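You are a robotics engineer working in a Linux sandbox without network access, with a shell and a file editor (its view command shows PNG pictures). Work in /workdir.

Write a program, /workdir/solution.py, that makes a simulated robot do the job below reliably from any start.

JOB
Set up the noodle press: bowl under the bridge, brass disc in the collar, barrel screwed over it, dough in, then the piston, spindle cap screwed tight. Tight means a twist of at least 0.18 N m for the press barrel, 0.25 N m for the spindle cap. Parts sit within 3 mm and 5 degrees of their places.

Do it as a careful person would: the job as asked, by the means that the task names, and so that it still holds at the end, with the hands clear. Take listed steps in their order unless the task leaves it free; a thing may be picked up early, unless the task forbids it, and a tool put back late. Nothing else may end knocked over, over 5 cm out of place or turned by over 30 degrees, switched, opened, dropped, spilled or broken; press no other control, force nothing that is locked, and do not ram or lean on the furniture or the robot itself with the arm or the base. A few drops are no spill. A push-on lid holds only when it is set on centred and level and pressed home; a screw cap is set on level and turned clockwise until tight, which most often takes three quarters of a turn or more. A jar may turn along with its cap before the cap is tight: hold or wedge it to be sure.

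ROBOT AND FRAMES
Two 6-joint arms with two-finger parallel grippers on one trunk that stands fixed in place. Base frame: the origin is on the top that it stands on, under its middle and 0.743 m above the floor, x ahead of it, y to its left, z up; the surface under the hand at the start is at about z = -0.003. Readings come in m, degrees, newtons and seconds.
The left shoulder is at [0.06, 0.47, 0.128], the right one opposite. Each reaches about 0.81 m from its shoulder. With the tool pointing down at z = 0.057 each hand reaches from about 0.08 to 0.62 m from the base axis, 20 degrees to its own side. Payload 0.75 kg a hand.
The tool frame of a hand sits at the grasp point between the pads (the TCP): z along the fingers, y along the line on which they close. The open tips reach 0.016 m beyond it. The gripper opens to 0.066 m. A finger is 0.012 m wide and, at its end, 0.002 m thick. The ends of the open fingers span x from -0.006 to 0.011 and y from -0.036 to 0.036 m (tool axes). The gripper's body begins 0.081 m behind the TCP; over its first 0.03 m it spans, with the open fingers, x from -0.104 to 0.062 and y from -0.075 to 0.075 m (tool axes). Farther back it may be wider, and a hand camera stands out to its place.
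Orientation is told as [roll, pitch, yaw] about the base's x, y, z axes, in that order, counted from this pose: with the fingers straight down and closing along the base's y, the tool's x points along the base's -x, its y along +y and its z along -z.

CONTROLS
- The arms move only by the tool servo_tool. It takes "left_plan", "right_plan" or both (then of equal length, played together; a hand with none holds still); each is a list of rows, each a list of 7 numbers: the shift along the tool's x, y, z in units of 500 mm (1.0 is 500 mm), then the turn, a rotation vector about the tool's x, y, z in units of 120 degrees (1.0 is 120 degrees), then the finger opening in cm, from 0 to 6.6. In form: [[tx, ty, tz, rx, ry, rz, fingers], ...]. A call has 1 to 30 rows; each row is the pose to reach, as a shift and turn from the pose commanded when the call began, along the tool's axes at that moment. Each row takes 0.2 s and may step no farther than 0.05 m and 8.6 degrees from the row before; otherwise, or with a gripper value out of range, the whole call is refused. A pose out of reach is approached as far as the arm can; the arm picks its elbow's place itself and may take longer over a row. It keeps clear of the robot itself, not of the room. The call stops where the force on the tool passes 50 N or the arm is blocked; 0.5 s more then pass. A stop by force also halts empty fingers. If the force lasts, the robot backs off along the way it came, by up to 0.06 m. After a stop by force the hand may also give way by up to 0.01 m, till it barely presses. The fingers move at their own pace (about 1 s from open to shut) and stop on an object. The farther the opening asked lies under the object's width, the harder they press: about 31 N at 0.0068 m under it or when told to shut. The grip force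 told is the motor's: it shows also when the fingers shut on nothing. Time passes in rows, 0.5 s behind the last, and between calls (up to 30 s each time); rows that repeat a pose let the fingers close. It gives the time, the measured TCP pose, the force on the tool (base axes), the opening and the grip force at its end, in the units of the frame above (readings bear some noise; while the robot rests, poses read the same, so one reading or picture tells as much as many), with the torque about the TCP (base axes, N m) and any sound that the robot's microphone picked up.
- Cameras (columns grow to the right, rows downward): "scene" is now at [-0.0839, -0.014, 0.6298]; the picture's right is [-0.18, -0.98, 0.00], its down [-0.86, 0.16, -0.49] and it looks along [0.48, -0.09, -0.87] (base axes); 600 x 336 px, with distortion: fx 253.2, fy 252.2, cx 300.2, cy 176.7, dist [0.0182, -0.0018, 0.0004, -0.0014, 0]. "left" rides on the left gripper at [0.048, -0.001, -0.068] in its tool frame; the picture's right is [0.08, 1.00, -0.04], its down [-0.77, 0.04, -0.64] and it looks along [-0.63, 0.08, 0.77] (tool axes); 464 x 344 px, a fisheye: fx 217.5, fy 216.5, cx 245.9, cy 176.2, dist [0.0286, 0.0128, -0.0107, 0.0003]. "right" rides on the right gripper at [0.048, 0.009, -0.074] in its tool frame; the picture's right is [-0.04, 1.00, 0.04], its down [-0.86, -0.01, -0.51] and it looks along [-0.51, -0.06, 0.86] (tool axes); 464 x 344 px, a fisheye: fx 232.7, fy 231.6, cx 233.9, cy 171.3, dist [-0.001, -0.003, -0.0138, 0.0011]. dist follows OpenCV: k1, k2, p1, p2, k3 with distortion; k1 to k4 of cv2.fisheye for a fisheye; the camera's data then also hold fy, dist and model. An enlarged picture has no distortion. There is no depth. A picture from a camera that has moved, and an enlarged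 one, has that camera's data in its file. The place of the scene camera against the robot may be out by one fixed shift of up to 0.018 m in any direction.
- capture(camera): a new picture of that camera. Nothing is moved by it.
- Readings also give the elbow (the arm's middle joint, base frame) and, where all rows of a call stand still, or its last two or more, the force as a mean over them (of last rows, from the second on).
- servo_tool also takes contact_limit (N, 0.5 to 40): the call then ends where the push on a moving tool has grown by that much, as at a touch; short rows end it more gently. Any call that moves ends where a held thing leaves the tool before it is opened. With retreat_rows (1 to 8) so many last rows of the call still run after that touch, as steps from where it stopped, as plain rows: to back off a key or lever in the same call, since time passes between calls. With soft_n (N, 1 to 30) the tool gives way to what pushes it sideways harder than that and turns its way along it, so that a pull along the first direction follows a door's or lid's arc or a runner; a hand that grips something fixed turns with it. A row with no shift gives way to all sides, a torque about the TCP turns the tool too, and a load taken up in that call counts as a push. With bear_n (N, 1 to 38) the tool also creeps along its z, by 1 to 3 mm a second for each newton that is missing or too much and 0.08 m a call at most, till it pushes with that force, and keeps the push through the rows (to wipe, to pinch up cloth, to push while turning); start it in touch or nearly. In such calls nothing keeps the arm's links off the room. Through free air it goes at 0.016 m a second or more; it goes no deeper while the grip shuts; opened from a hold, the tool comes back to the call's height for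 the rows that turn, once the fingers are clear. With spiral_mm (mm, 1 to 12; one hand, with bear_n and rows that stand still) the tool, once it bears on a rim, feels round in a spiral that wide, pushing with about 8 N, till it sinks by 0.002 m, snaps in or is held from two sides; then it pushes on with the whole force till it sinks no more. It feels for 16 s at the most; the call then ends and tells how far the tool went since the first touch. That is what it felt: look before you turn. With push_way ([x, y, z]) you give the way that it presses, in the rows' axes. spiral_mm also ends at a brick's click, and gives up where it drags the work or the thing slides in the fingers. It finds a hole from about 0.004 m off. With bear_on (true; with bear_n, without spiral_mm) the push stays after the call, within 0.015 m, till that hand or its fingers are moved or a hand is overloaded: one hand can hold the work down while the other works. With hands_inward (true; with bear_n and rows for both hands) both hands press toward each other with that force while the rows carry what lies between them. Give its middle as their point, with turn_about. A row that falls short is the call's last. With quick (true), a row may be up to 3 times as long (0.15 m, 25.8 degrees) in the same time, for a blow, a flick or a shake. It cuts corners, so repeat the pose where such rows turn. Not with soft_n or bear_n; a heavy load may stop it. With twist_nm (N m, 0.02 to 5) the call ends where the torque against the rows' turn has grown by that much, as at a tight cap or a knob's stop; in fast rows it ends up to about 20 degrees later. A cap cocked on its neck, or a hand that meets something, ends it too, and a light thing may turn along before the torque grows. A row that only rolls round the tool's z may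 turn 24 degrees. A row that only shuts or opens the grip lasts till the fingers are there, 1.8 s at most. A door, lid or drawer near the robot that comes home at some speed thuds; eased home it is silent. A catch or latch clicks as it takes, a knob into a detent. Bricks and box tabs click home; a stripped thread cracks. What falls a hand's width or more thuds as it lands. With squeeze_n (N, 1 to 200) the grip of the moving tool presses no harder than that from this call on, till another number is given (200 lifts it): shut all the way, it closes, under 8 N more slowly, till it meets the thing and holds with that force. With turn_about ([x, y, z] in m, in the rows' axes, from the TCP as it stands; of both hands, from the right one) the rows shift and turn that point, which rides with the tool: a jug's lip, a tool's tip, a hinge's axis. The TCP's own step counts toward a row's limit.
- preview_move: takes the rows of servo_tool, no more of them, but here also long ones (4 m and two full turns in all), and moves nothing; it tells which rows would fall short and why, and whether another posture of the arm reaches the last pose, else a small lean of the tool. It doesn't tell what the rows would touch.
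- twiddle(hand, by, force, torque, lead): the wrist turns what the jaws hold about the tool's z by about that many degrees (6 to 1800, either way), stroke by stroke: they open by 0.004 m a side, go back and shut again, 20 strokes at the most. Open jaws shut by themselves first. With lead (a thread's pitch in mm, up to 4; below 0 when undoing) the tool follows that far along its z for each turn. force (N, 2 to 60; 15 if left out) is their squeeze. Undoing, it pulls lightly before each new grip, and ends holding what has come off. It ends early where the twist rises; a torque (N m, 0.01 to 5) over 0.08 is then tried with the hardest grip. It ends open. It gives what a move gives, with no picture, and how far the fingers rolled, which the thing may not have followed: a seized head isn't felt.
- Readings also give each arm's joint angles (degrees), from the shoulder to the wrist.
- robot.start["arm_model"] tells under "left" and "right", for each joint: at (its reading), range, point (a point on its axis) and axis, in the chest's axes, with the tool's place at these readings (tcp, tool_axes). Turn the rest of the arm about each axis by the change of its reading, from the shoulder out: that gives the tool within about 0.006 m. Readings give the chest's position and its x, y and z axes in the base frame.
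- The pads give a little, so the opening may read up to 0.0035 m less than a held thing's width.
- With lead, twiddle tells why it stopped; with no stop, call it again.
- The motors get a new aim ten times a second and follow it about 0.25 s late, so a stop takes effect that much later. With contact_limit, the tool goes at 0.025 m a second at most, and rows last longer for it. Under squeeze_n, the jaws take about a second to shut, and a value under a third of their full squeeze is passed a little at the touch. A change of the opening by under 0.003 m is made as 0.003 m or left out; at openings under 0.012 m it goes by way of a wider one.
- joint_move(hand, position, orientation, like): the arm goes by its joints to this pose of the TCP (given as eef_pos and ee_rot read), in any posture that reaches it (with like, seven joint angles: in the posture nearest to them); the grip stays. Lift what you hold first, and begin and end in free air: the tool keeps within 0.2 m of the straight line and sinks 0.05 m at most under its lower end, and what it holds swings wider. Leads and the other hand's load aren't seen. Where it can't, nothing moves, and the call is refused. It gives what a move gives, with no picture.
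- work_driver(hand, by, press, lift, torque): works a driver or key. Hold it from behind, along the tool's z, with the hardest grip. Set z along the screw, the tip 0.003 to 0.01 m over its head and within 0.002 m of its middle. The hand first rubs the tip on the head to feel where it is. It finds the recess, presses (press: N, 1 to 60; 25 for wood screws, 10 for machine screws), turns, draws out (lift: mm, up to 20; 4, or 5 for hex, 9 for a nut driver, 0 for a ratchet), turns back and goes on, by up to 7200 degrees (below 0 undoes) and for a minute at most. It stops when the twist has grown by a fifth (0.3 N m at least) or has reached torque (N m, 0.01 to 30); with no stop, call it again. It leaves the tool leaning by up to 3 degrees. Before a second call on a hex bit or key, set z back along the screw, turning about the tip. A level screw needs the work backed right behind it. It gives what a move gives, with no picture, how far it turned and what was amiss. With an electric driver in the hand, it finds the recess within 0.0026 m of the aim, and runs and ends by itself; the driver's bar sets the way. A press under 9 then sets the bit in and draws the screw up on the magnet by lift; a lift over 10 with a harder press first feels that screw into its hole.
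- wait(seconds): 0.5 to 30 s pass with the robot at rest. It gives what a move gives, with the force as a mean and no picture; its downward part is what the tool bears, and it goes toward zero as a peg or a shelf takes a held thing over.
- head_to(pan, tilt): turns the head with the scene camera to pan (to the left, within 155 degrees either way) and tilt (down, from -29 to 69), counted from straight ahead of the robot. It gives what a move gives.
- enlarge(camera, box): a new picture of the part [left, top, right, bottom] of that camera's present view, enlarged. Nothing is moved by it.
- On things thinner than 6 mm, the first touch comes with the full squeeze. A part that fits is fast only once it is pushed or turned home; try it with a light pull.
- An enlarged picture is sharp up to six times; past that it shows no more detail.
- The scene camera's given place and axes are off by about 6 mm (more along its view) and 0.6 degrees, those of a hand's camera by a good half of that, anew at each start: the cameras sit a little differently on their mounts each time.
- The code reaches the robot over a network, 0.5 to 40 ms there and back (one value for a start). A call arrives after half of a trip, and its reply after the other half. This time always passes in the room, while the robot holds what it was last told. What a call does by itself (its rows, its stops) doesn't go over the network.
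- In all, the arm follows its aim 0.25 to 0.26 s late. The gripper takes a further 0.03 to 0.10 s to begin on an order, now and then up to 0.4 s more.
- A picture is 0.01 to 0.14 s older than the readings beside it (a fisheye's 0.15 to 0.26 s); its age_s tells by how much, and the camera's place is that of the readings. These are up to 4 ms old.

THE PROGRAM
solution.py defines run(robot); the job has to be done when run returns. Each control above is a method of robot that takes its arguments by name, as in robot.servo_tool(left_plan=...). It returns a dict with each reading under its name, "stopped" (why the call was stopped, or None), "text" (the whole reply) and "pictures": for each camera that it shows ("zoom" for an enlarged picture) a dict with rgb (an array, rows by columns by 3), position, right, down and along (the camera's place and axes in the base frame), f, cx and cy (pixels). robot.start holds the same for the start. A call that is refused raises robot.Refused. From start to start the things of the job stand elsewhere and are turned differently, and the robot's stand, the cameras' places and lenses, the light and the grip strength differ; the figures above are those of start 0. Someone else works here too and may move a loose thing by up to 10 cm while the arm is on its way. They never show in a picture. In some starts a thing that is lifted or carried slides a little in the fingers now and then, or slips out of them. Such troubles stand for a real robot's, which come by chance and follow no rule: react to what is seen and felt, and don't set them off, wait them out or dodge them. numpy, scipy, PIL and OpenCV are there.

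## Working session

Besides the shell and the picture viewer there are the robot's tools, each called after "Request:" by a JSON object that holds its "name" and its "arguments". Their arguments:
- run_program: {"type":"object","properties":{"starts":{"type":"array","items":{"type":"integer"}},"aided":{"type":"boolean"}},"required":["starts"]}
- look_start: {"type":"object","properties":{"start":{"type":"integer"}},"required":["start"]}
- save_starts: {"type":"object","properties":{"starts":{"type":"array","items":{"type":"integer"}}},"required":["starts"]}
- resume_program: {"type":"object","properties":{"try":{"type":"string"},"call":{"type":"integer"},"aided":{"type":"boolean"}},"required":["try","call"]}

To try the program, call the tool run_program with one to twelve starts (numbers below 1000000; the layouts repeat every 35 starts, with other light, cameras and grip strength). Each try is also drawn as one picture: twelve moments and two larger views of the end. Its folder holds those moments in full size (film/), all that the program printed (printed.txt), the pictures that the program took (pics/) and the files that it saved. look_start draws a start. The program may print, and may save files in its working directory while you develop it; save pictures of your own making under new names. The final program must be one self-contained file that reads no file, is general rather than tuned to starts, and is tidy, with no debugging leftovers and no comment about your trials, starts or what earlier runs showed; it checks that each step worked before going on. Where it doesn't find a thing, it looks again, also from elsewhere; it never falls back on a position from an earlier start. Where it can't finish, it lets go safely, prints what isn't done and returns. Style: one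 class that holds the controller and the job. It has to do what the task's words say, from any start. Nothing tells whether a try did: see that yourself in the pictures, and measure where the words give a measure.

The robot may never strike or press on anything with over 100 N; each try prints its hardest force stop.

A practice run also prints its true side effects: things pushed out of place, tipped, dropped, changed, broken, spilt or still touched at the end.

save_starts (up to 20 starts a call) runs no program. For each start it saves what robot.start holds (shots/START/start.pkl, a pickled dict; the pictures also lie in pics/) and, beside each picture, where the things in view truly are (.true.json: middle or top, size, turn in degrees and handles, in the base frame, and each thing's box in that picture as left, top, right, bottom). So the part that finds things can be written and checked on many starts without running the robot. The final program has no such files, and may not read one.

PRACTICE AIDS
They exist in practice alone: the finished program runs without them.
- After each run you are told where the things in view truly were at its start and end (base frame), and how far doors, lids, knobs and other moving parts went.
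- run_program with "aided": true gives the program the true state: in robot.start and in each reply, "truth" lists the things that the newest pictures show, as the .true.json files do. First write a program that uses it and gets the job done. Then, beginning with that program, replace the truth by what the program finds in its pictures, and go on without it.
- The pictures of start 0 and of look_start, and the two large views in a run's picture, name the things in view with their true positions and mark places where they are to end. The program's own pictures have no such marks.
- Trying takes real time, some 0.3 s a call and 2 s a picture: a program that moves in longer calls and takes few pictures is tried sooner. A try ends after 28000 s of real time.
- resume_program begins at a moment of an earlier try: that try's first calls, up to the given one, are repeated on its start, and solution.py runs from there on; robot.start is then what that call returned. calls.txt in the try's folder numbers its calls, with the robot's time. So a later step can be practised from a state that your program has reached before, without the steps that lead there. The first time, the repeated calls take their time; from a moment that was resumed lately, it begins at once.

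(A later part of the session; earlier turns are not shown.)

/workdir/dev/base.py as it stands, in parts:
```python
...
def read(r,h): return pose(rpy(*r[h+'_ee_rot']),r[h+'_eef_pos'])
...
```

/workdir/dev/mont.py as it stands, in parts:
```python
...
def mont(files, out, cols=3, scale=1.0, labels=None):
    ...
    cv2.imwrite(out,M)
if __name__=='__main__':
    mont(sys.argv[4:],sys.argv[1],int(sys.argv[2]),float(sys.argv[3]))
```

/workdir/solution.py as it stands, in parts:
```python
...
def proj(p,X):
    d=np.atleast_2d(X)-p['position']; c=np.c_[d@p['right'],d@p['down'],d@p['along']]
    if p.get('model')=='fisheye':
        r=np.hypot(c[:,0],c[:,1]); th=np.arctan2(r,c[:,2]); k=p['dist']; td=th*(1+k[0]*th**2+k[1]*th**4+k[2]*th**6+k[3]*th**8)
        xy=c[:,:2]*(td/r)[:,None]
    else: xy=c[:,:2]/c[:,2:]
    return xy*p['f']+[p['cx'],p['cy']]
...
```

View /workdir/view/a.png

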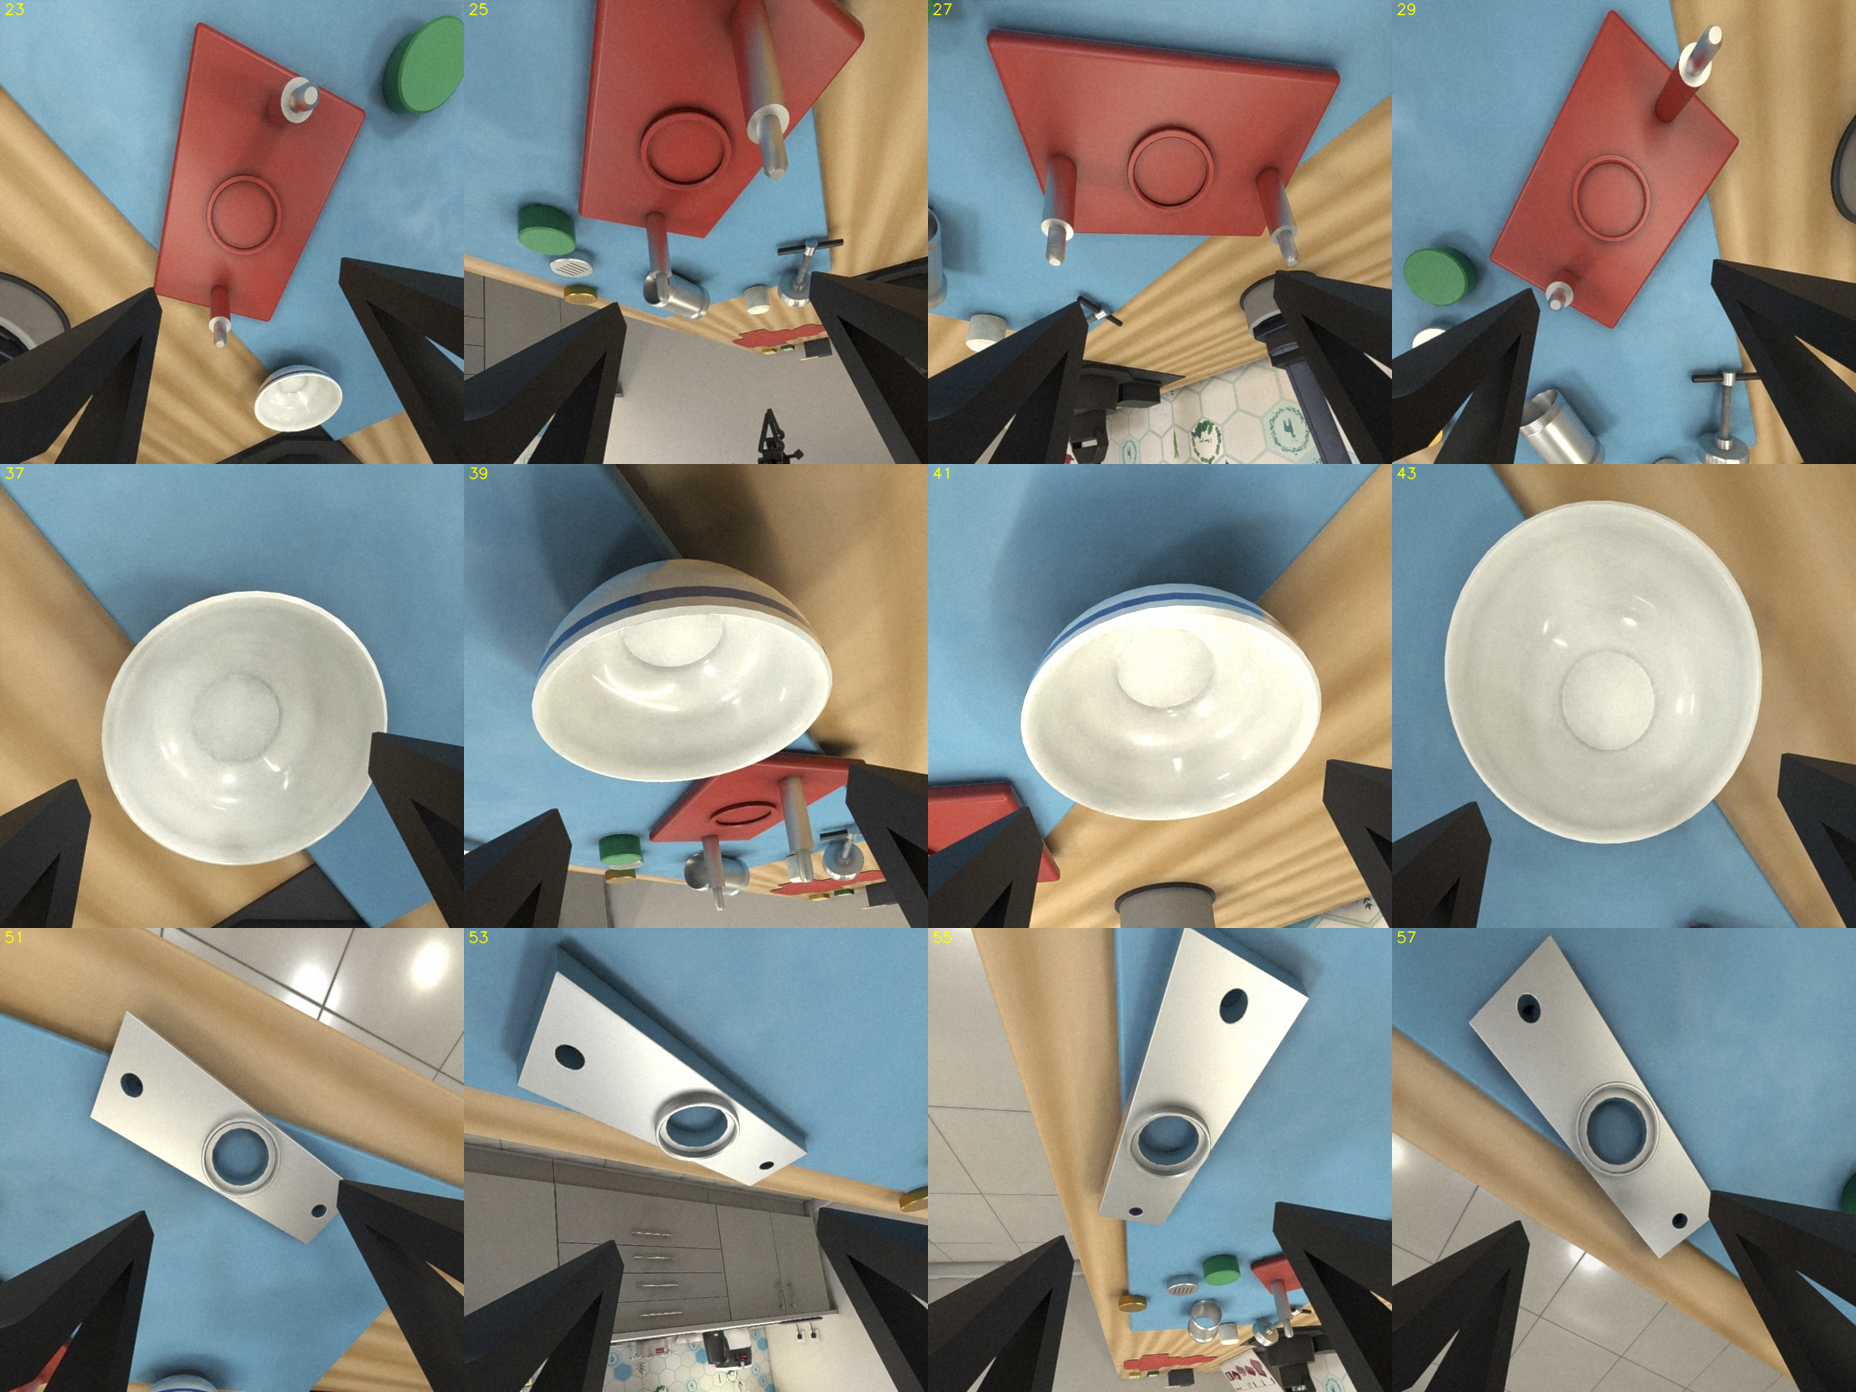

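View /workdir/view/b.png

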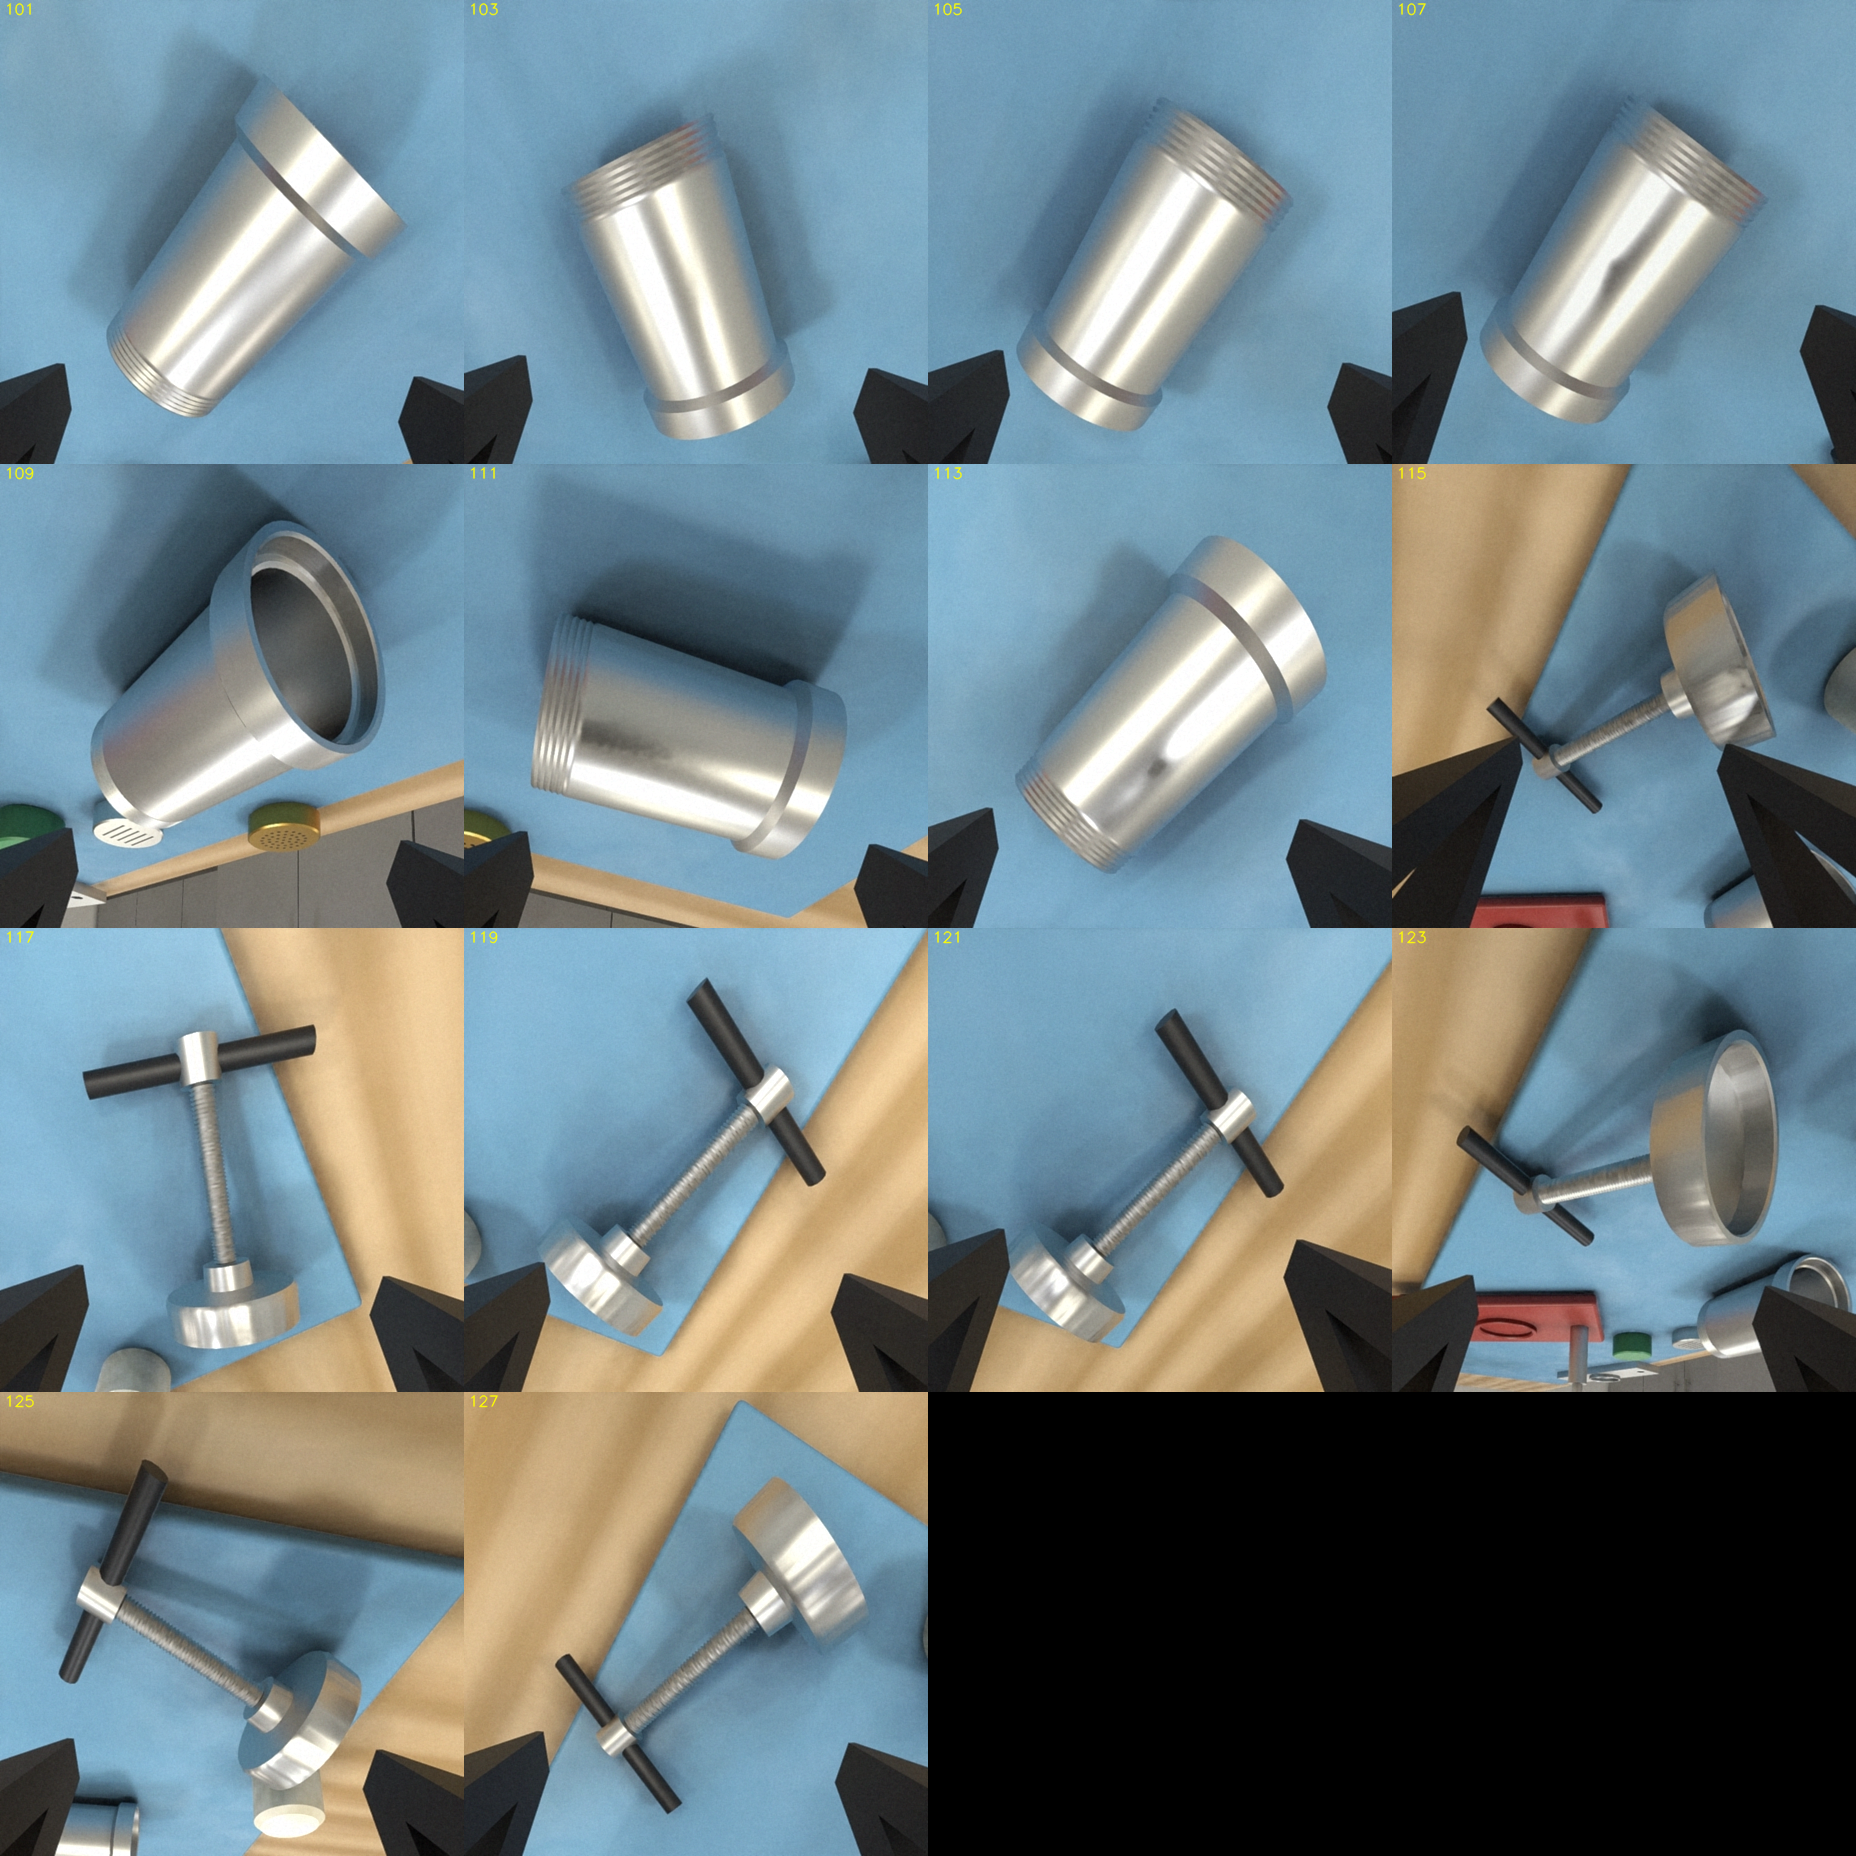

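```bash
cd /workdir; mkdir -p src; cat > src/a_geom.py <<'E'
"""Sets up the noodle press: bowl, bridge, brass disc, barrel, dough, piston and spindle cap.

Lengths are in millimetres, angles in degrees and poses are 4 x 4 matrices.
"""
import itertools
from types import SimpleNamespace as Record

import cv2
import numpy as np
from scipy.spatial import ConvexHull
from scipy.spatial.transform import Rotation

X, Y, Z = np.eye(3)


# ---------------------------------------------------------------- poses

def unit(v):
    return v / (np.linalg.norm(v, axis=-1, keepdims=True) + 1e-12)


def turn(vector):
    """Rotation matrix of a rotation vector."""
    return Rotation.from_rotvec(np.radians(vector)).as_matrix()


def turn_vector(matrix):
    return np.degrees(Rotation.from_matrix(matrix[:3, :3]).as_rotvec())


def angle(a, b):
    return float(np.degrees(np.arctan2(np.linalg.norm(np.cross(a, b)), np.dot(a, b))))


def swing(a, b):
    """The shortest rotation that takes direction a to direction b."""
    return turn(unit(np.cross(a, b)) * angle(a, b))


def pose(rotation=np.eye(3), place=(0, 0, 0)):
    result = np.eye(4)
    result[:3, :3], result[:3, 3] = rotation, place
    return result


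def shift(*place):
    return pose(place=np.ravel(place))


def inverse(frame):
    return pose(frame[:3, :3].T, -frame[:3, :3].T @ frame[:3, 3])


def apply(frame, points):
    return np.asarray(points, float) @ frame[:3, :3].T + frame[:3, 3]


def nudged(frame, step):
    """The pose shifted by step[:3] and turned about its origin by step[3:], both in outer axes."""
    return pose(turn(step[3:6]) @ frame[:3, :3], frame[:3, 3] + step[:3])


def offset(frame, reference):
    """The step for nudged() that leads from reference to frame."""
    return np.r_[frame[:3, 3] - reference[:3, 3], turn_vector(frame[:3, :3] @ reference[:3, :3].T)]


E
cat > dev/fit0.py <<'E'
exec(open('/workdir/src/a_geom.py').read())
def lathe(profile, frame=np.eye(4), rings=None, sides=None):
    profile=np.array(profile,float)
    rings=[i for i in range(len(profile)) if profile[i,0]>0] if rings is None else rings
    sides=[i for i in range(len(profile)-1) if profile[i+1,1]-profile[i,1]>4] if sides is None else sides
    return Record(kind='lathe',profile=profile,frame=frame,rings=rings,sides=sides)
def hull(corners, edges=()):
    corners=np.array(corners,float)
    return Record(kind='hull',corners=corners,planes=np.unique(ConvexHull(corners).equations.round(6),axis=0),edges=edges)
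def box(x,y,z,edges=None):
    c=list(itertools.product(x,y,z))
    return hull(c,[(i,i^b) for i in range(8) for b in (1,2,4) if i<i^b] if edges is None else edges)
def outline(shape, eye, counts=None, step=2.5):
    P=[];T=[];C=[]
    def num(n):
        n=counts[len(C)] if counts is not None else n; C.append(n); return n
    def line(a,b,ok=True):
        n=num(max(2,int(np.linalg.norm(b-a)/step)) if ok else 0); t=(np.arange(n)+1)/(n+1)
        return a+t[:,None]*(b-a),np.tile(unit(b-a),(n,1))
    for s in shape:
        if s.kind=='hull':
            for i,j in s.edges:
                p,t=line(s.corners[i],s.corners[j]); P.append(p);T.append(t)
            continue
        e=apply(inverse(s.frame),eye); L=[]
        for i in s.rings:
            r,z=s.profile[i]; n=num(max(16,int(6.28*r/step))); a=np.arange(n)*2*np.pi/n
            L.append((np.c_[r*np.cos(a),r*np.sin(a),np.full(n,z)],np.c_[-np.sin(a),np.cos(a),np.zeros(n)]))
        for i in s.sides:
            (r0,z0),(r1,z1)=s.profile[i:i+2]
            c=(r0+(r1-r0)*(e[2]-z0)/(z1-z0))/(np.hypot(e[0],e[1])+1e-9)
            for sg in(-1,1):
                a=np.arctan2(e[1],e[0])+sg*np.arccos(np.clip(c,-1,1)); d=np.array([np.cos(a),np.sin(a),0])
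                L.append(line(r0*d+z0*Z,r1*d+z1*Z,abs(c)<.95))
        for p,t in L: P.append(apply(s.frame,p));T.append(t@s.frame[:3,:3].T)
    return np.vstack(P),np.vstack(T),C
def hidden(shape, points, eye, skin=0.35):
    out=np.zeros(len(points),bool)
    for s in shape:
        if s.kind=='hull':
            a=points@s.planes[:,:3].T+s.planes[:,3]+skin; b=(eye-points)@s.planes[:,:3].T
            t=-a/np.where(np.abs(b)<1e-9,1e-9,b)
            out|=np.where(b<=-1e-9,t,0).max(1).clip(0)<np.where(b>-1e-9,t,1).min(1).clip(None,1)
            continue
        I=inverse(s.frame); p=apply(I,points); d=apply(I,eye)-p; ln=np.linalg.norm(d,axis=1); d/=ln[:,None]
        for (r0,z0),(r1,z1) in zip(s.profile,s.profile[1:]):
            if abs(z1-z0)<1e-3:
                t=(z0-p[:,2])/(d[:,2]+1e-12); r=np.linalg.norm(p[:,:2]+t[:,None]*d[:,:2],axis=1)
                out|=(t>1)&(t<ln)&(r>min(r0,r1))&(r<max(r0,r1)); continue
            k=(r1-r0)/(z1-z0); r=r0+k*(p[:,2]-z0)
            A=d[:,0]**2+d[:,1]**2-(k*d[:,2])**2+1e-12; B=p[:,0]*d[:,0]+p[:,1]*d[:,1]-r*k*d[:,2]; Cc=p[:,0]**2+p[:,1]**2-r*r
            q=B*B-A*Cc
            for sg in(-1,1):
                t=(-B+sg*np.sqrt(q.clip(0)))/A; z=p[:,2]+t*d[:,2]
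                out|=(q>0)&(t>1)&(t<ln)&(z>min(z0,z1))&(z<max(z0,z1))
    return out
def view(p):
    R=np.c_[p['right'],p['down'],p['along']]; R=Rotation.from_matrix(R).as_matrix()
    return Record(frame=pose(R,np.array(p['position'])*1000),f=p['f'],c=np.array([p['cx'],p['cy']]),rgb=p['rgb'],img=cv2.GaussianBlur(p['rgb'].astype(np.float32),(0,0),0.8))
def project(v,Pc): return Pc[...,:2]/Pc[...,2:]*v.f+v.c
def samples(v,shape,T,step=2.5,dark=True):
    eye=inverse(T)[:3,3]; P,Tn,C=outline(shape,eye,step=step)
    Pc=apply(T,P); uv=project(v,Pc); t=unit(project(v,Pc+0.1*Tn@T[:3,:3].T)-uv)
    H,W=v.rgb.shape[:2]
    ok=~hidden(shape,P,eye)&(uv>3).all(1)&(uv<[W-4,H-4]).all(1)
    return Record(P=P[ok],Pc=Pc[ok],uv=uv[ok],t=t[ok],n=np.c_[-t[ok,1],t[ok,0]],ok=ok,C=C,curve=np.repeat(np.arange(len(C)),C)[ok])
def edges_near(v,uv,n,reach,K=4,g0=4):
    d=np.arange(-reach-2,reach+3.); t=np.c_[n[:,1],-n[:,0]]
    pr=0
    for a in(-3,-1.5,0,1.5,3):
        g=(uv+a*t)[:,None]+d[:,None]*n[:,None]
        pr=pr+cv2.remap(v.img,g.astype(np.float32),None,cv2.INTER_LINEAR,borderMode=cv2.BORDER_REPLICATE)/5
    g=np.linalg.norm(pr[:,2:]-pr[:,:-2],axis=2)/2
    a,b,c=g[:,:-2],g[:,1:-1],g[:,2:]
    s=np.where((b>a)&(b>=c),b*b/(b*b+g0*g0),0); off=d[2:-2]+(0.5*(a-c)/(a-2*b+c-1e-6)).clip(-.5,.5)
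    i=np.argsort(-s,1)[:,:K]
    return np.take_along_axis(off,i,1),np.take_along_axis(s,i,1)
def jac(v,S,T):
    z=S.Pc[:,2:]; g=np.c_[S.n,-(S.n*S.Pc[:,:2]/z).sum(1)]*v.f/z
    return np.c_[g,np.cross(S.Pc-T[:3,3],g)*np.pi/180]
def orient_maps(v,k):
    im=cv2.GaussianBlur(cv2.resize(v.rgb,None,fx=1/k,fy=1/k,interpolation=cv2.INTER_AREA).astype(np.float32),(0,0),0.6)
    gx=cv2.Sobel(im,-1,1,0)/8; gy=cv2.Sobel(im,-1,0,1)/8
    xx,yy,xy=(gx*gx).sum(2),(gy*gy).sum(2),(gx*gy).sum(2)
    M=[]
    for o in range(12):
        a=o*np.pi/6; m=((xx-yy)*np.cos(a)+2*xy*np.sin(a))/(xx+yy+25)
        m=np.sign(m)*m*m
        M.append(cv2.GaussianBlur(m.clip(-.2).astype(np.float32),(0,0),1))
    return np.array(M)
def search(v,shape,Ts,reach,k=3,keep=4):
    M=orient_maps(v,k); out=[]
    for T in Ts:
        S=samples(v,shape,T,4); z=S.Pc[:,2].mean(); R=int(reach*v.f/z/k)+1
        Mp=np.pad(M,((0,0),(R,R+1),(R,R+1))); o=np.round(np.arctan2(S.n[:,1],S.n[:,0])/(np.pi/12)).astype(int)%12
        ij=np.round((S.uv+.5)/k-.5).astype(int); acc=0
        for (x,y),b in zip(ij,o): acc=acc+Mp[b,y:y+2*R+1,x:x+2*R+1]
        y,x=np.unravel_index(acc.argmax(),acc.shape)
        out.append((acc.max()/len(o),shift((x-R)*k*z/v.f,(y-R)*k*z/v.f,0)@T))
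    return [T for s,T in sorted(out,key=lambda a:-a[0])[:keep]]
rng=np.random.default_rng(0)
def refine(v,shape,T,T0,sig,sched=((14,40),(6,12),(3,1))):
    W0=np.diag(1/np.array(sig,float)**2)
    for reach,H in sched:
        S=samples(v,shape,T); D,St=edges_near(v,S.uv,S.n,reach); J=jac(v,S,T); e=offset(T,T0)
        C=np.linalg.inv(J.T@J/len(J)/(reach/5)**2+W0)
        x=rng.normal(size=(H,6))@np.linalg.cholesky(C).T; x[0]=0
        for s in np.geomspace(reach/3.5,max(.7,reach/10),10):
            r=D-(x@J.T)[...,None]; w=St*np.exp(-.5*(r/s)**2); tot=w.sum(2)+.15
            a=w.sum(2)/tot*.15/s**2; b=(w*D).sum(2)/tot*.15/s**2
            A=np.einsum('hn,ni,nj->hij',a,J,J,optimize=True)+W0
            x=np.linalg.solve(A,(b@J-W0@e)[...,None])[...,0]
        sc=w.max(2).mean(1); h=sc.argmax(); T=nudged(T,x[h])
    return T,sc[h]
def draw(v,items,k=1):
    im=cv2.resize(np.ascontiguousarray(v.rgb[...,::-1]),None,fx=k,fy=k,interpolation=cv2.INTER_CUBIC)
    for shape,T,col in items:
        for u in samples(v,shape,T).uv: cv2.circle(im,tuple((((u+.5)*k-.5)*16).astype(int)),12,col,-1,cv2.LINE_AA,4)
    return im
E
cat > dev/shapes0.py <<'E'
exec(open('/workdir/dev/fit0.py').read())
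PAR={
'noodle press stand':dict(L=91.5,W=59.5,t=11,ro=25,ri=22,rh=15,_px=70,pr=8,ph=71,qr=4,qh=88,tr=3,_H=91,tt=12),
'blue-rimmed bowl':dict(_R=53,_H=43.2,ri=51,rb=19,zb=7,r1=52,z1=37,r2=51,z2=33.5),
'press bridge':dict(_L=85,W=28,_t=10,b=0,px=70,hr=5.2,cr=18,ci=23,co=25.5,ch=17.5),
'brass noodle disc':dict(_R=21.75,_H=14.5,r=20.8,h=13.5,b=1),
'rice dough roll':dict(_R=20.25,_H=42.5,r=17,h=39.5,b=3),
'green piston':dict(_R=21.93,_H=23.2,r=20.5,h=21.7,b=1.5),
'press barrel':dict(R=28.5,h1=13,r=25.5,h2=16,h3=76,rt=25,_H=87,ri=23,rs=26,hs=8),
'spindle cap':dict(R=28.5,h=16,rb=9,hb=26,rs=4,hs=91,rh=7,_H=104.5,br=3.7,bl=40.5,bz=98,ri=26,hi=12)}
def build(n,p,sc=1):
    p=Record(**{k.strip('_'):v*sc for k,v in p.items()})
    if n=='noodle press stand':
        return [box((-p.L,p.L),(-p.W,p.W),(1,p.t)),lathe([(p.ro,p.tt),(p.ro,p.rh),(p.ri,p.rh),(p.ri,p.tt)],sides=[])]+[lathe([(p.pr,p.t),(p.pr,p.ph),(p.qr,p.ph),(p.qr,p.qh),(p.tr,p.H),(0,p.H)],shift(s*p.px,0,0),rings=[1,2,4],sides=[0,2]) for s in(-1,1)]
    if n=='blue-rimmed bowl':
        return [lathe([(0,0),(20,0),(20,4),(36,12),(46,23),(p.r2,p.z2),(p.r1,p.z1),(p.R,p.H),(p.ri,p.H),(44,24),(34,13),(p.rb,p.zb),(0,p.zb)],rings=[5,6,7,11],sides=[])]
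    if n=='press bridge':
        return [box((-p.L,p.L),(-p.W,p.W),(p.b,p.t)),lathe([(p.co,p.t),(p.co,p.ch),(p.ci,p.ch),(p.ci,p.t),(p.cr,p.t)],sides=[])]+[lathe([(p.hr,p.t)],shift(s*p.px,0,0)) for s in(-1,1)]
    if n=='press barrel':
        return [lathe([(p.rs,0),(p.R,0),(p.R,p.h1),(p.r,p.h2),(p.r,p.h3),(p.rt,p.H),(p.ri,p.H),(p.ri,p.hs),(p.rs,p.hs),(p.rs,0)],rings=[0,1,2,3,5,6,7,8],sides=[1,3])]
    if n=='spindle cap':
        return [lathe([(0,p.hi),(p.ri,p.hi),(p.ri,0),(p.R,0),(p.R,p.h),(p.rb,p.h),(p.rb,p.hb),(p.rs,p.hb),(p.rs,p.hs),(p.rh,p.hs),(p.rh,p.H),(0,p.H)],rings=[2,3,4,5,6,9,10],sides=[3,5,7,9]),lathe([(0,-p.bl),(p.br,-p.bl),(p.br,p.bl),(0,p.bl)],pose(turn(90*Y),p.bz*Z))]
    return [lathe([(0,0),(p.r,0),(p.R,p.b),(p.R,p.h),(p.r,p.H),(0,p.H)],rings=[2,3,4],sides=[2])]
E
cat > dev/geo1.py <<'E'
exec(open('/workdir/dev/shapes0.py').read())
import pickle,sys,time; sys.path.insert(0,'dev'); from mont import mont
np.set_printoptions(suppress=True,precision=1,linewidth=200)
L=pickle.load(open('runs/007_start10/log.pkl','rb')); SC=0.9849
def tpose(t):
    c=np.array(t['centre'])*1000; R=turn(t['yaw']*Z)
    if t['tilt']>45: R=R@turn(t['tilt']*X)
    return pose(R,c-R[:,2]*t['size'][2]*500)
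res={}
for n in PAR:
    sh=build(n,PAR[n],SC)
    for i,l in enumerate(L):
        if l['tag']!=n: continue
        v=view(l['pic']); t=[t for t in L[i-1]['truth'] if t['name']==n][0]; Tw=tpose(t); T0=inverse(v.frame)@Tw
        t0=time.time()
        Ts=search(v,sh,[shift(unit(T0[:3,3])*d)@T0 for d in(-12,-6,0,6,12)],25)
        T,s=max([refine(v,sh,T,T0,[15,15,15,4,4,4]) for T in Ts],key=lambda a:a[1])
        print(n[:12],i,l['cam'],'%.2f'%s,offset(v.frame@T,Tw),'%.1fs'%(time.time()-t0))
        res[i]=T
pickle.dump(res,open('dev/res1.pkl','wb'))
I=[i for i in res if L[i]['cam']!='scene'][::2]
mont([draw(view(L[i]['pic']),[(build(L[i]['tag'],PAR[L[i]['tag']],SC),res[i],(255,0,255))]) for i in I],'view/a.png',7,0.6,I)
E
python3 dev/geo1.py
```

```text
noodle press 1 scene 0.58 [ 4.4  2.6 -9.1  0.2  0.3  0.3] 0.2s
noodle press 17 right 0.53 [  2.2 -13.   -1.8  -1.    0.7  -0.8] 0.2s
noodle press 19 right 0.56 [ 1.7 -7.9 -1.5 -1.4  1.1 -0.9] 0.2s
noodle press 21 right 0.56 [-0.6 -7.7 -1.7 -2.5  1.4 -1. ] 0.2s
noodle press 23 right 0.55 [-0.4 -7.6 -1.8 -2.3  0.7 -0.8] 0.2s
noodle press 25 right 0.45 [  3.3 -11.3  -5.9  -2.    1.1  -0.8] 0.2s
noodle press 27 right 0.50 [ 0.2 -6.6 -1.3  0.2  2.8  0.1] 0.2s
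noodle press 29 right 0.59 [  3.6 -11.3   1.7  -2.    1.1  -0.8] 0.2s
blue-rimmed  3 scene 0.66 [ 0.4  3.5 -5.3 -0.3  0.   0. ] 0.1s
blue-rimmed  31 right 0.80 [  2.9 -10.3  -1.5  -1.9   1.2   0. ] 0.1s
blue-rimmed  33 right 0.86 [ 2.9 -5.7 -1.4 -0.8  0.2 -0. ] 0.1s
blue-rimmed  35 right 0.84 [ 0.3 -5.6 -1.5 -0.7  0.4 -0. ] 0.1s
blue-rimmed  37 right 0.74 [ 0.5 -5.  -1.4 -0.8  0.5 -0. ] 0.1s
blue-rimmed  39 right 0.64 [ 3.2 -8.  -8.6 -1.1  1.2 -0. ] 0.1s
blue-rimmed  41 right 0.68 [ 0.1 -1.3 -0.2 -0.5  1.7 -0. ] 0.1s
blue-rimmed  43 right 0.95 [ 2.8 -9.8  2.8 -1.3  0.6 -0. ] 0.1s
press bridge 5 scene 0.63 [ 1.6  3.1 -4.1 -0.2 -0.1  0.1] 0.2s
press bridge 45 right 0.76 [-2.4 -7.  -0.6 -0.6 -0.1 -0.5] 0.2s
press bridge 47 right 0.60 [-1.6 -2.2 -3.1  2.3  5.1 -0.9] 0.2s
press bridge 49 right 0.75 [-2.9 -1.3 -1.  -0.8  3.3 -0.5] 0.2s
press bridge 51 right 0.68 [-2.7 -1.  -0.8 -0.6  4.  -0.4] 0.2s
press bridge 53 right 0.59 [-0.9 -7.2 -5.3  0.1  2.  -0.4] 0.2s
press bridge 55 right 0.59 [-1.4  0.4 -0.6  1.   2.7 -0.2] 0.2s
press bridge 57 right 0.73 [-0.7 -6.   3.1 -0.9  1.  -0.5] 0.2s
brass noodle 7 scene 0.80 [ 2.5  2.8 -6.6 -0.2 -0.1 -0. ] 0.1s
brass noodle 59 left 0.80 [ 4.7  4.1 -2.7  1.9 -0.4 -0. ] 0.1s
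brass noodle 61 left 0.79 [ 4.2  4.1 -2.4  1.9 -0.4  0. ] 0.1s
brass noodle 63 left 0.80 [ 4.3  4.  -2.4  1.9 -0.5  0. ] 0.1s
brass noodle 65 left 0.73 [ 0.   0.4 -5.5  2.3  0.7  0. ] 0.1s
brass noodle 67 left 0.83 [-0.  -2.9 -2.3  0.2  0.5  0. ] 0.1s
brass noodle 69 left 0.84 [ 1.   1.2  3.   0.  -1.7  0. ] 0.1s
brass noodle 71 left 0.84 [ 1.4  1.   0.2  0.3 -1.7 -0. ] 0.1s
rice dough r 9 scene 0.56 [-0.2  1.6 -4.1 -0.3  0.1  0. ] 0.1s
rice dough r 73 left 0.55 [ 4.   0.1 -0.6  0.8 -1.2  0. ] 0.1s
rice dough r 75 left 0.66 [ 0.8  2.6 -0.3  1.8 -0.7 -0. ] 0.1s
rice dough r 77 left 0.64 [ 0.7  0.5 -0.5  1.6 -0.3  0. ] 0.1s
rice dough r 79 left 0.66 [ 1.2 -0.3 -0.1  1.3 -0.8 -0. ] 0.1s
rice dough r 81 left 0.58 [ 1.3 -1.8 -0.  -0.5 -0.1 -0. ] 0.1s
rice dough r 83 left 0.55 [ 5.4 -1.1  3.9  0.2 -2.5  0. ] 0.1s
rice dough r 85 left 0.58 [2.7 7.1 0.6 5.6 3.7 0. ] 0.1s
green piston 11 scene 0.75 [ 1.8  2.8 -5.7 -0.  -0.2 -0. ] 0.1s
green piston 87 right 0.72 [ 2.8 -7.9 -1.1 -1.4  1.2 -0. ] 0.1s
green piston 89 right 0.82 [ 2.3 -4.5 -1.2 -1.2  0.8 -0. ] 0.1s
green piston 91 right 0.71 [ 0.2 -4.2 -1.6 -1.1  1.   0. ] 0.1s
green piston 93 right 0.70 [-0.3 -3.7  0.1 -0.9  0.9 -0. ] 0.1s
green piston 95 right 0.75 [ 3.3 -7.1 -6.7 -1.1  1.6 -0. ] 0.1s
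green piston 97 right 0.73 [ 1.  -3.  -1.1 -0.9  1.5 -0. ] 0.1s
green piston 99 right 0.83 [ 2.7 -7.3 -0.2 -1.2  0.9 -0. ] 0.1s
press barrel 13 scene 0.63 [  5.6   5.4 -10.9  -0.7  -0.1  -0.3] 0.1s
press barrel 101 left 0.61 [  4.7   3.7 -12.6   0.4  -0.    1.5] 0.1s
press barrel 103 left 0.54 [-1.   4.9 -3.1 -0.5 -0.2  1.8] 0.1s
press barrel 105 left 0.52 [-1.9  3.6 -4.8  0.1 -0.1  1.8] 0.1s
press barrel 107 left 0.47 [-1.9  0.2 -1.2 -2.  -0.3  2. ] 0.1s
press barrel 109 left 0.50 [ 0.2 -2.9 -1.1 -0.1 -0.   0.7] 0.1s
press barrel 111 left 0.61 [ 4.7  2.1  1.2 -1.7 -0.2  0.9] 0.1s
press barrel 113 left 0.59 [ 1.5  4.9 -0.9  1.3  0.   1.9] 0.1s
spindle cap 15 scene 0.47 [ 2.1  4.5 -8.8 -0.6 -3.2 -1. ] 0.1s
spindle cap 115 left 0.57 [ 3.6  0.8  1.   1.2 -1.2  1.1] 0.1s
spindle cap 117 left 0.43 [-0.2  3.1  1.1 -1.2 -6.5  1.1] 0.1s
spindle cap 119 left 0.45 [-0.4  0.8  0.6 -1.8 -6.9  1. ] 0.1s
spindle cap 121 left 0.43 [-1.5  0.6  1.  -1.5 -6.9  1. ] 0.1s
spindle cap 123 left 0.49 [ 0.  -0.7  0.1 -1.9 -5.4  0.5] 0.1s
spindle cap 125 left 0.46 [ 2.2 -1.5  4.  -2.  -4.8  1.1] 0.1s
spindle cap 127 left 0.42 [ 4.1  3.2  1.  -1.  -7.4  1.1] 0.1s
```

View /workdir/view/a.png

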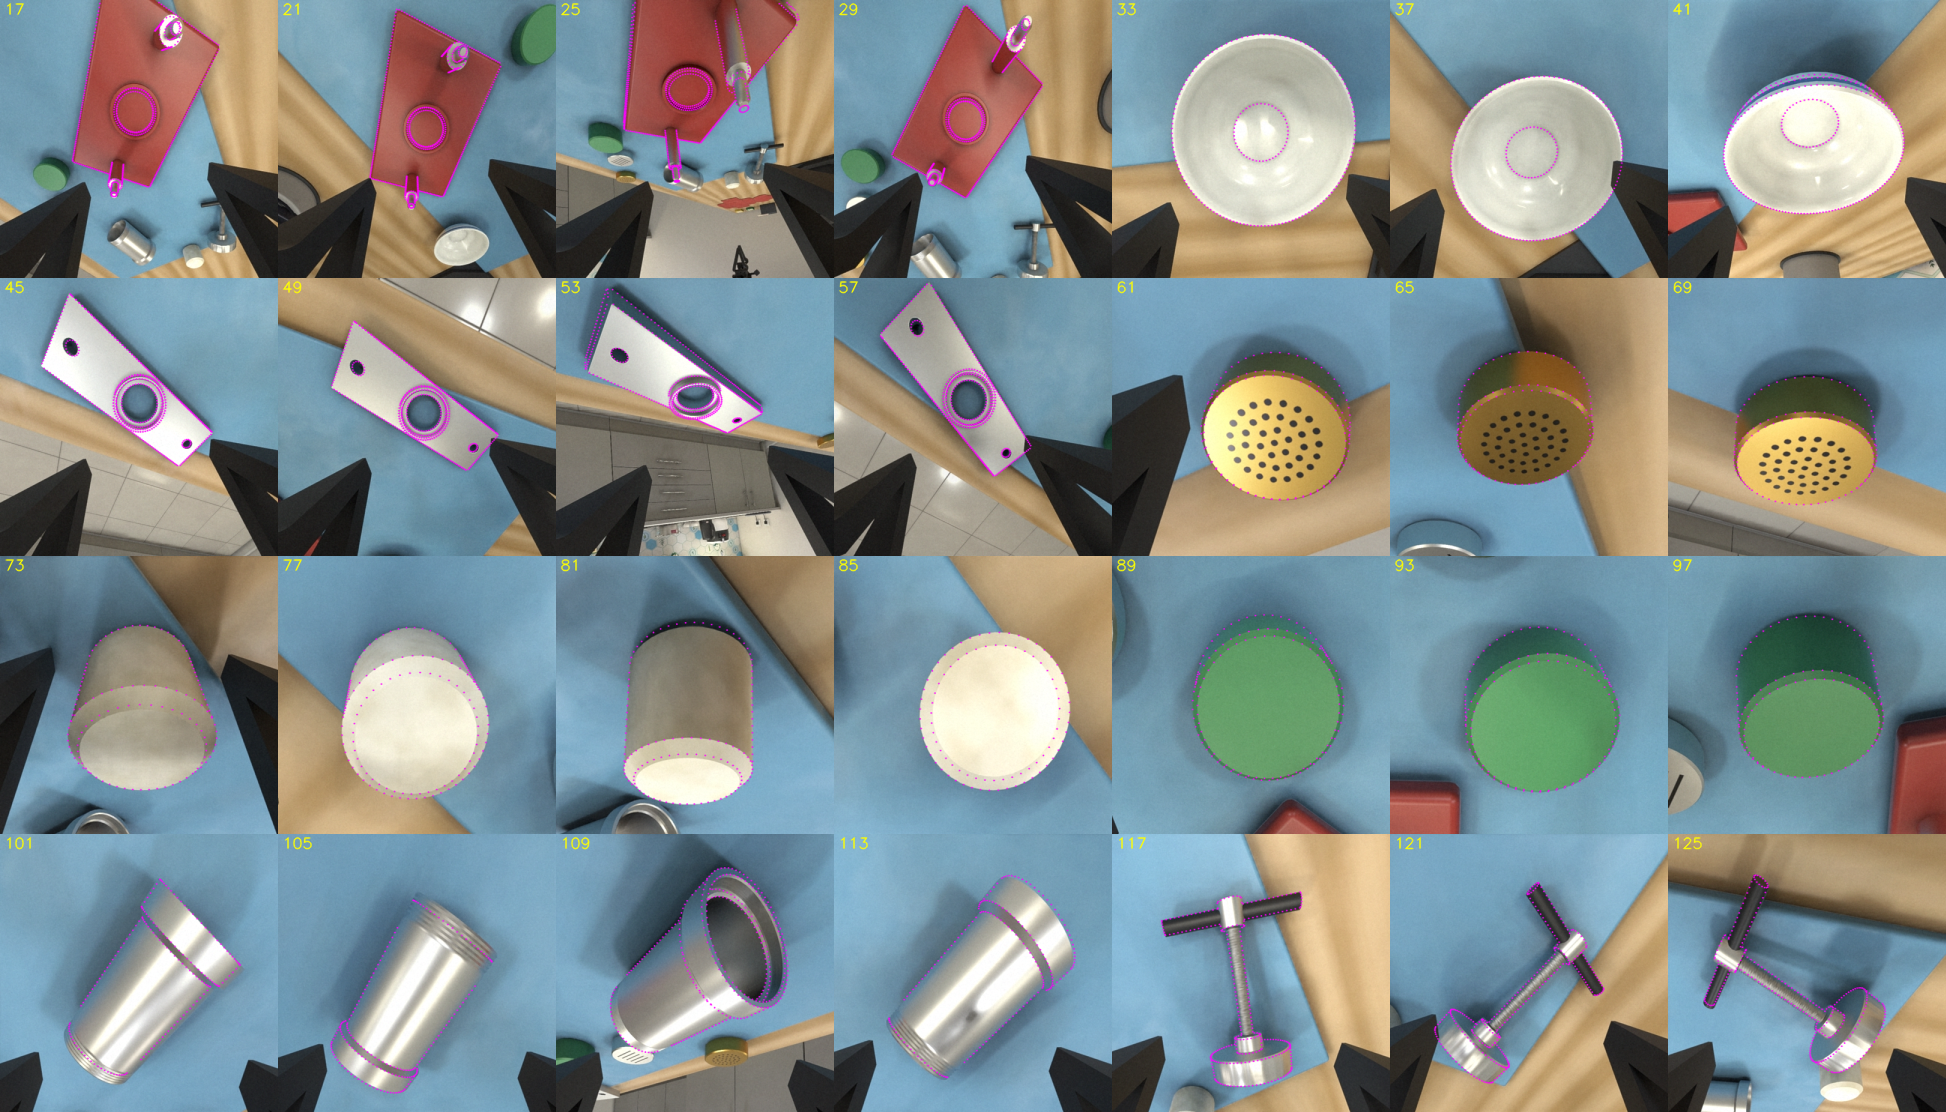

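```bash
cd /workdir; cat > dev/geo2.py <<'E'
exec(open('/workdir/dev/shapes0.py').read())
import pickle,sys,time; sys.path.insert(0,'dev'); from mont import mont
np.set_printoptions(suppress=True,precision=1,linewidth=200)
def shapefit(n,par,V,Ts,SC,build,sched=(5,4,3,2.5,2,1.5,1.2,1,.8,.8),psig=1.5):
    par=dict(par); keys=[k for k in par if k[0]!='_']; Ts=list(Ts)
    if np.isscalar(SC): SC=[SC]*len(V)
    for s in sched:
        m=len(keys); N=m+6*len(V); A=np.zeros((N,N)); b=np.zeros(N); A[np.arange(m),np.arange(m)]=1/psig**2; sc=[]
        for k,(v,T) in enumerate(zip(V,Ts)):
            sh=build(n,par,SC[k]); S=samples(v,sh,T,1.5); D,St=edges_near(v,S.uv,S.n,int(3*s)+1); J=np.zeros((len(D),N)); J[:,m+6*k:m+6*k+6]=jac(v,S,T)
            for j,key in enumerate(keys):
                q=dict(par); q[key]+=.01
                P=outline(build(n,q,SC[k]),inverse(T)[:3,3],S.C)[0][S.ok]
                J[:,j]=((project(v,apply(T,P))-S.uv)*S.n).sum(1)/.01
            w=St*np.exp(-.5*(D/s)**2); tot=w.sum(1)+.15; a=w.sum(1)/tot/s**2; bb=(w*D).sum(1)/tot/s**2
            A+=J.T@(a[:,None]*J); b+=J.T@bb; sc.append(w.max(1).mean())
        A+=np.eye(N)*.05; x=np.linalg.solve(A,b)
        for j,key in enumerate(keys): par[key]+=x[j]
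        Ts=[nudged(T,x[m+6*k:m+6*k+6]) for k,T in enumerate(Ts)]
    print(n,{k:round(float(v),2) for k,v in par.items()},np.round(sc,2).tolist())
    return par,Ts
if __name__=='__main__':
    L=pickle.load(open('runs/007_start10/log.pkl','rb')); SC=0.9849; res=pickle.load(open('dev/res1.pkl','rb'))
    PAR['noodle press stand'].update(ro=28.5,ri=25.5,rh=16,ph=69)
    PAR['rice dough roll'].update(r=16,h=39,b=4)
    PAR['press barrel'].update(r=26,h1=12,h2=15,h3=77)
    PAR['blue-rimmed bowl'].update(zb=6)
    for n in PAR:
        I=[i for i in res if L[i]['tag']==n]; V=[view(L[i]['pic']) for i in I]; Ts=[res[i] for i in I]
        for rep in range(2):
            PAR[n],Ts=shapefit(n,PAR[n],V,Ts,SC,build,sched=(3,2.5,2,2,1.5,1.2,1,.8,.8))
            Ts=[refine(v,build(n,PAR[n],SC),T,T,[5,5,5,3,3,3])[0] for v,T in zip(V,Ts)]
        res.update(zip(I,Ts))
    pickle.dump((PAR,res),open('dev/res2.pkl','wb'))
    I=[27,41,53,109,111,123]
    mont([draw(view(L[i]['pic']),[(build(L[i]['tag'],PAR[L[i]['tag']],SC),res[i],(0,255,0))],1.4) for i in I],'view/a.png',3,1,I)
E
python3 dev/geo2.py | awk 'NR%2==0'
```

```text
noodle press stand {'L': 91.28, 'W': 59.63, 't': 7.31, 'ro': 28.13, 'ri': 25.81, 'rh': 9.16, '_px': 70.0, 'pr': 8.38, 'ph': 67.36, 'qr': 4.64, 'qh': 88.0, 'tr': 2.72, '_H': 91.0, 'tt': 9.02} [0.64, 0.68, 0.72, 0.71, 0.72, 0.57, 0.65, 0.71]
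blue-rimmed bowl {'_R': 53.0, '_H': 43.2, 'ri': 51.0, 'rb': 19.18, 'zb': 5.39, 'r1': 51.5, 'z1': 36.04, 'r2': 46.79, 'z2': 28.83} [0.58, 0.72, 0.69, 0.68, 0.63, 0.7, 0.73, 0.84]
press bridge {'_L': 85.0, 'W': 27.84, '_t': 10.0, 'b': -0.31, 'px': 71.59, 'hr': 5.46, 'cr': 18.18, 'ci': 23.51, 'co': 23.52, 'ch': 14.19} [0.74, 0.83, 0.7, 0.81, 0.77, 0.7, 0.66, 0.84]
brass noodle disc {'_R': 21.75, '_H': 14.5, 'r': 20.84, 'h': 13.39, 'b': 0.54} [0.83, 0.83, 0.81, 0.83, 0.71, 0.77, 0.81, 0.79]
rice dough roll {'_R': 20.25, '_H': 42.5, 'r': 16.39, 'h': 38.61, 'b': 3.81} [0.86, 0.88, 0.89, 0.88, 0.9, 0.94, 0.9, 0.93]
green piston {'_R': 21.93, '_H': 23.2, 'r': 20.51, 'h': 21.61, 'b': 0.25} [0.78, 0.75, 0.81, 0.69, 0.7, 0.76, 0.78, 0.81]
press barrel {'R': 29.35, 'h1': 12.08, 'r': 25.83, 'h2': 15.06, 'h3': 77.0, 'rt': 26.12, '_H': 87.0, 'ri': 23.06, 'rs': 27.04, 'hs': 7.1} [0.72, 0.81, 0.71, 0.76, 0.68, 0.75, 0.82, 0.83]
spindle cap {'R': 27.98, 'h': 16.7, 'rb': 9.44, 'hb': 27.26, 'rs': 4.34, 'hs': 90.85, 'rh': 7.58, '_H': 104.5, 'br': 4.12, 'bl': 40.41, 'bz': 97.73, 'ri': 26.03, 'hi': 12.0} [0.62, 0.67, 0.63, 0.66, 0.68, 0.58, 0.65, 0.66]
```

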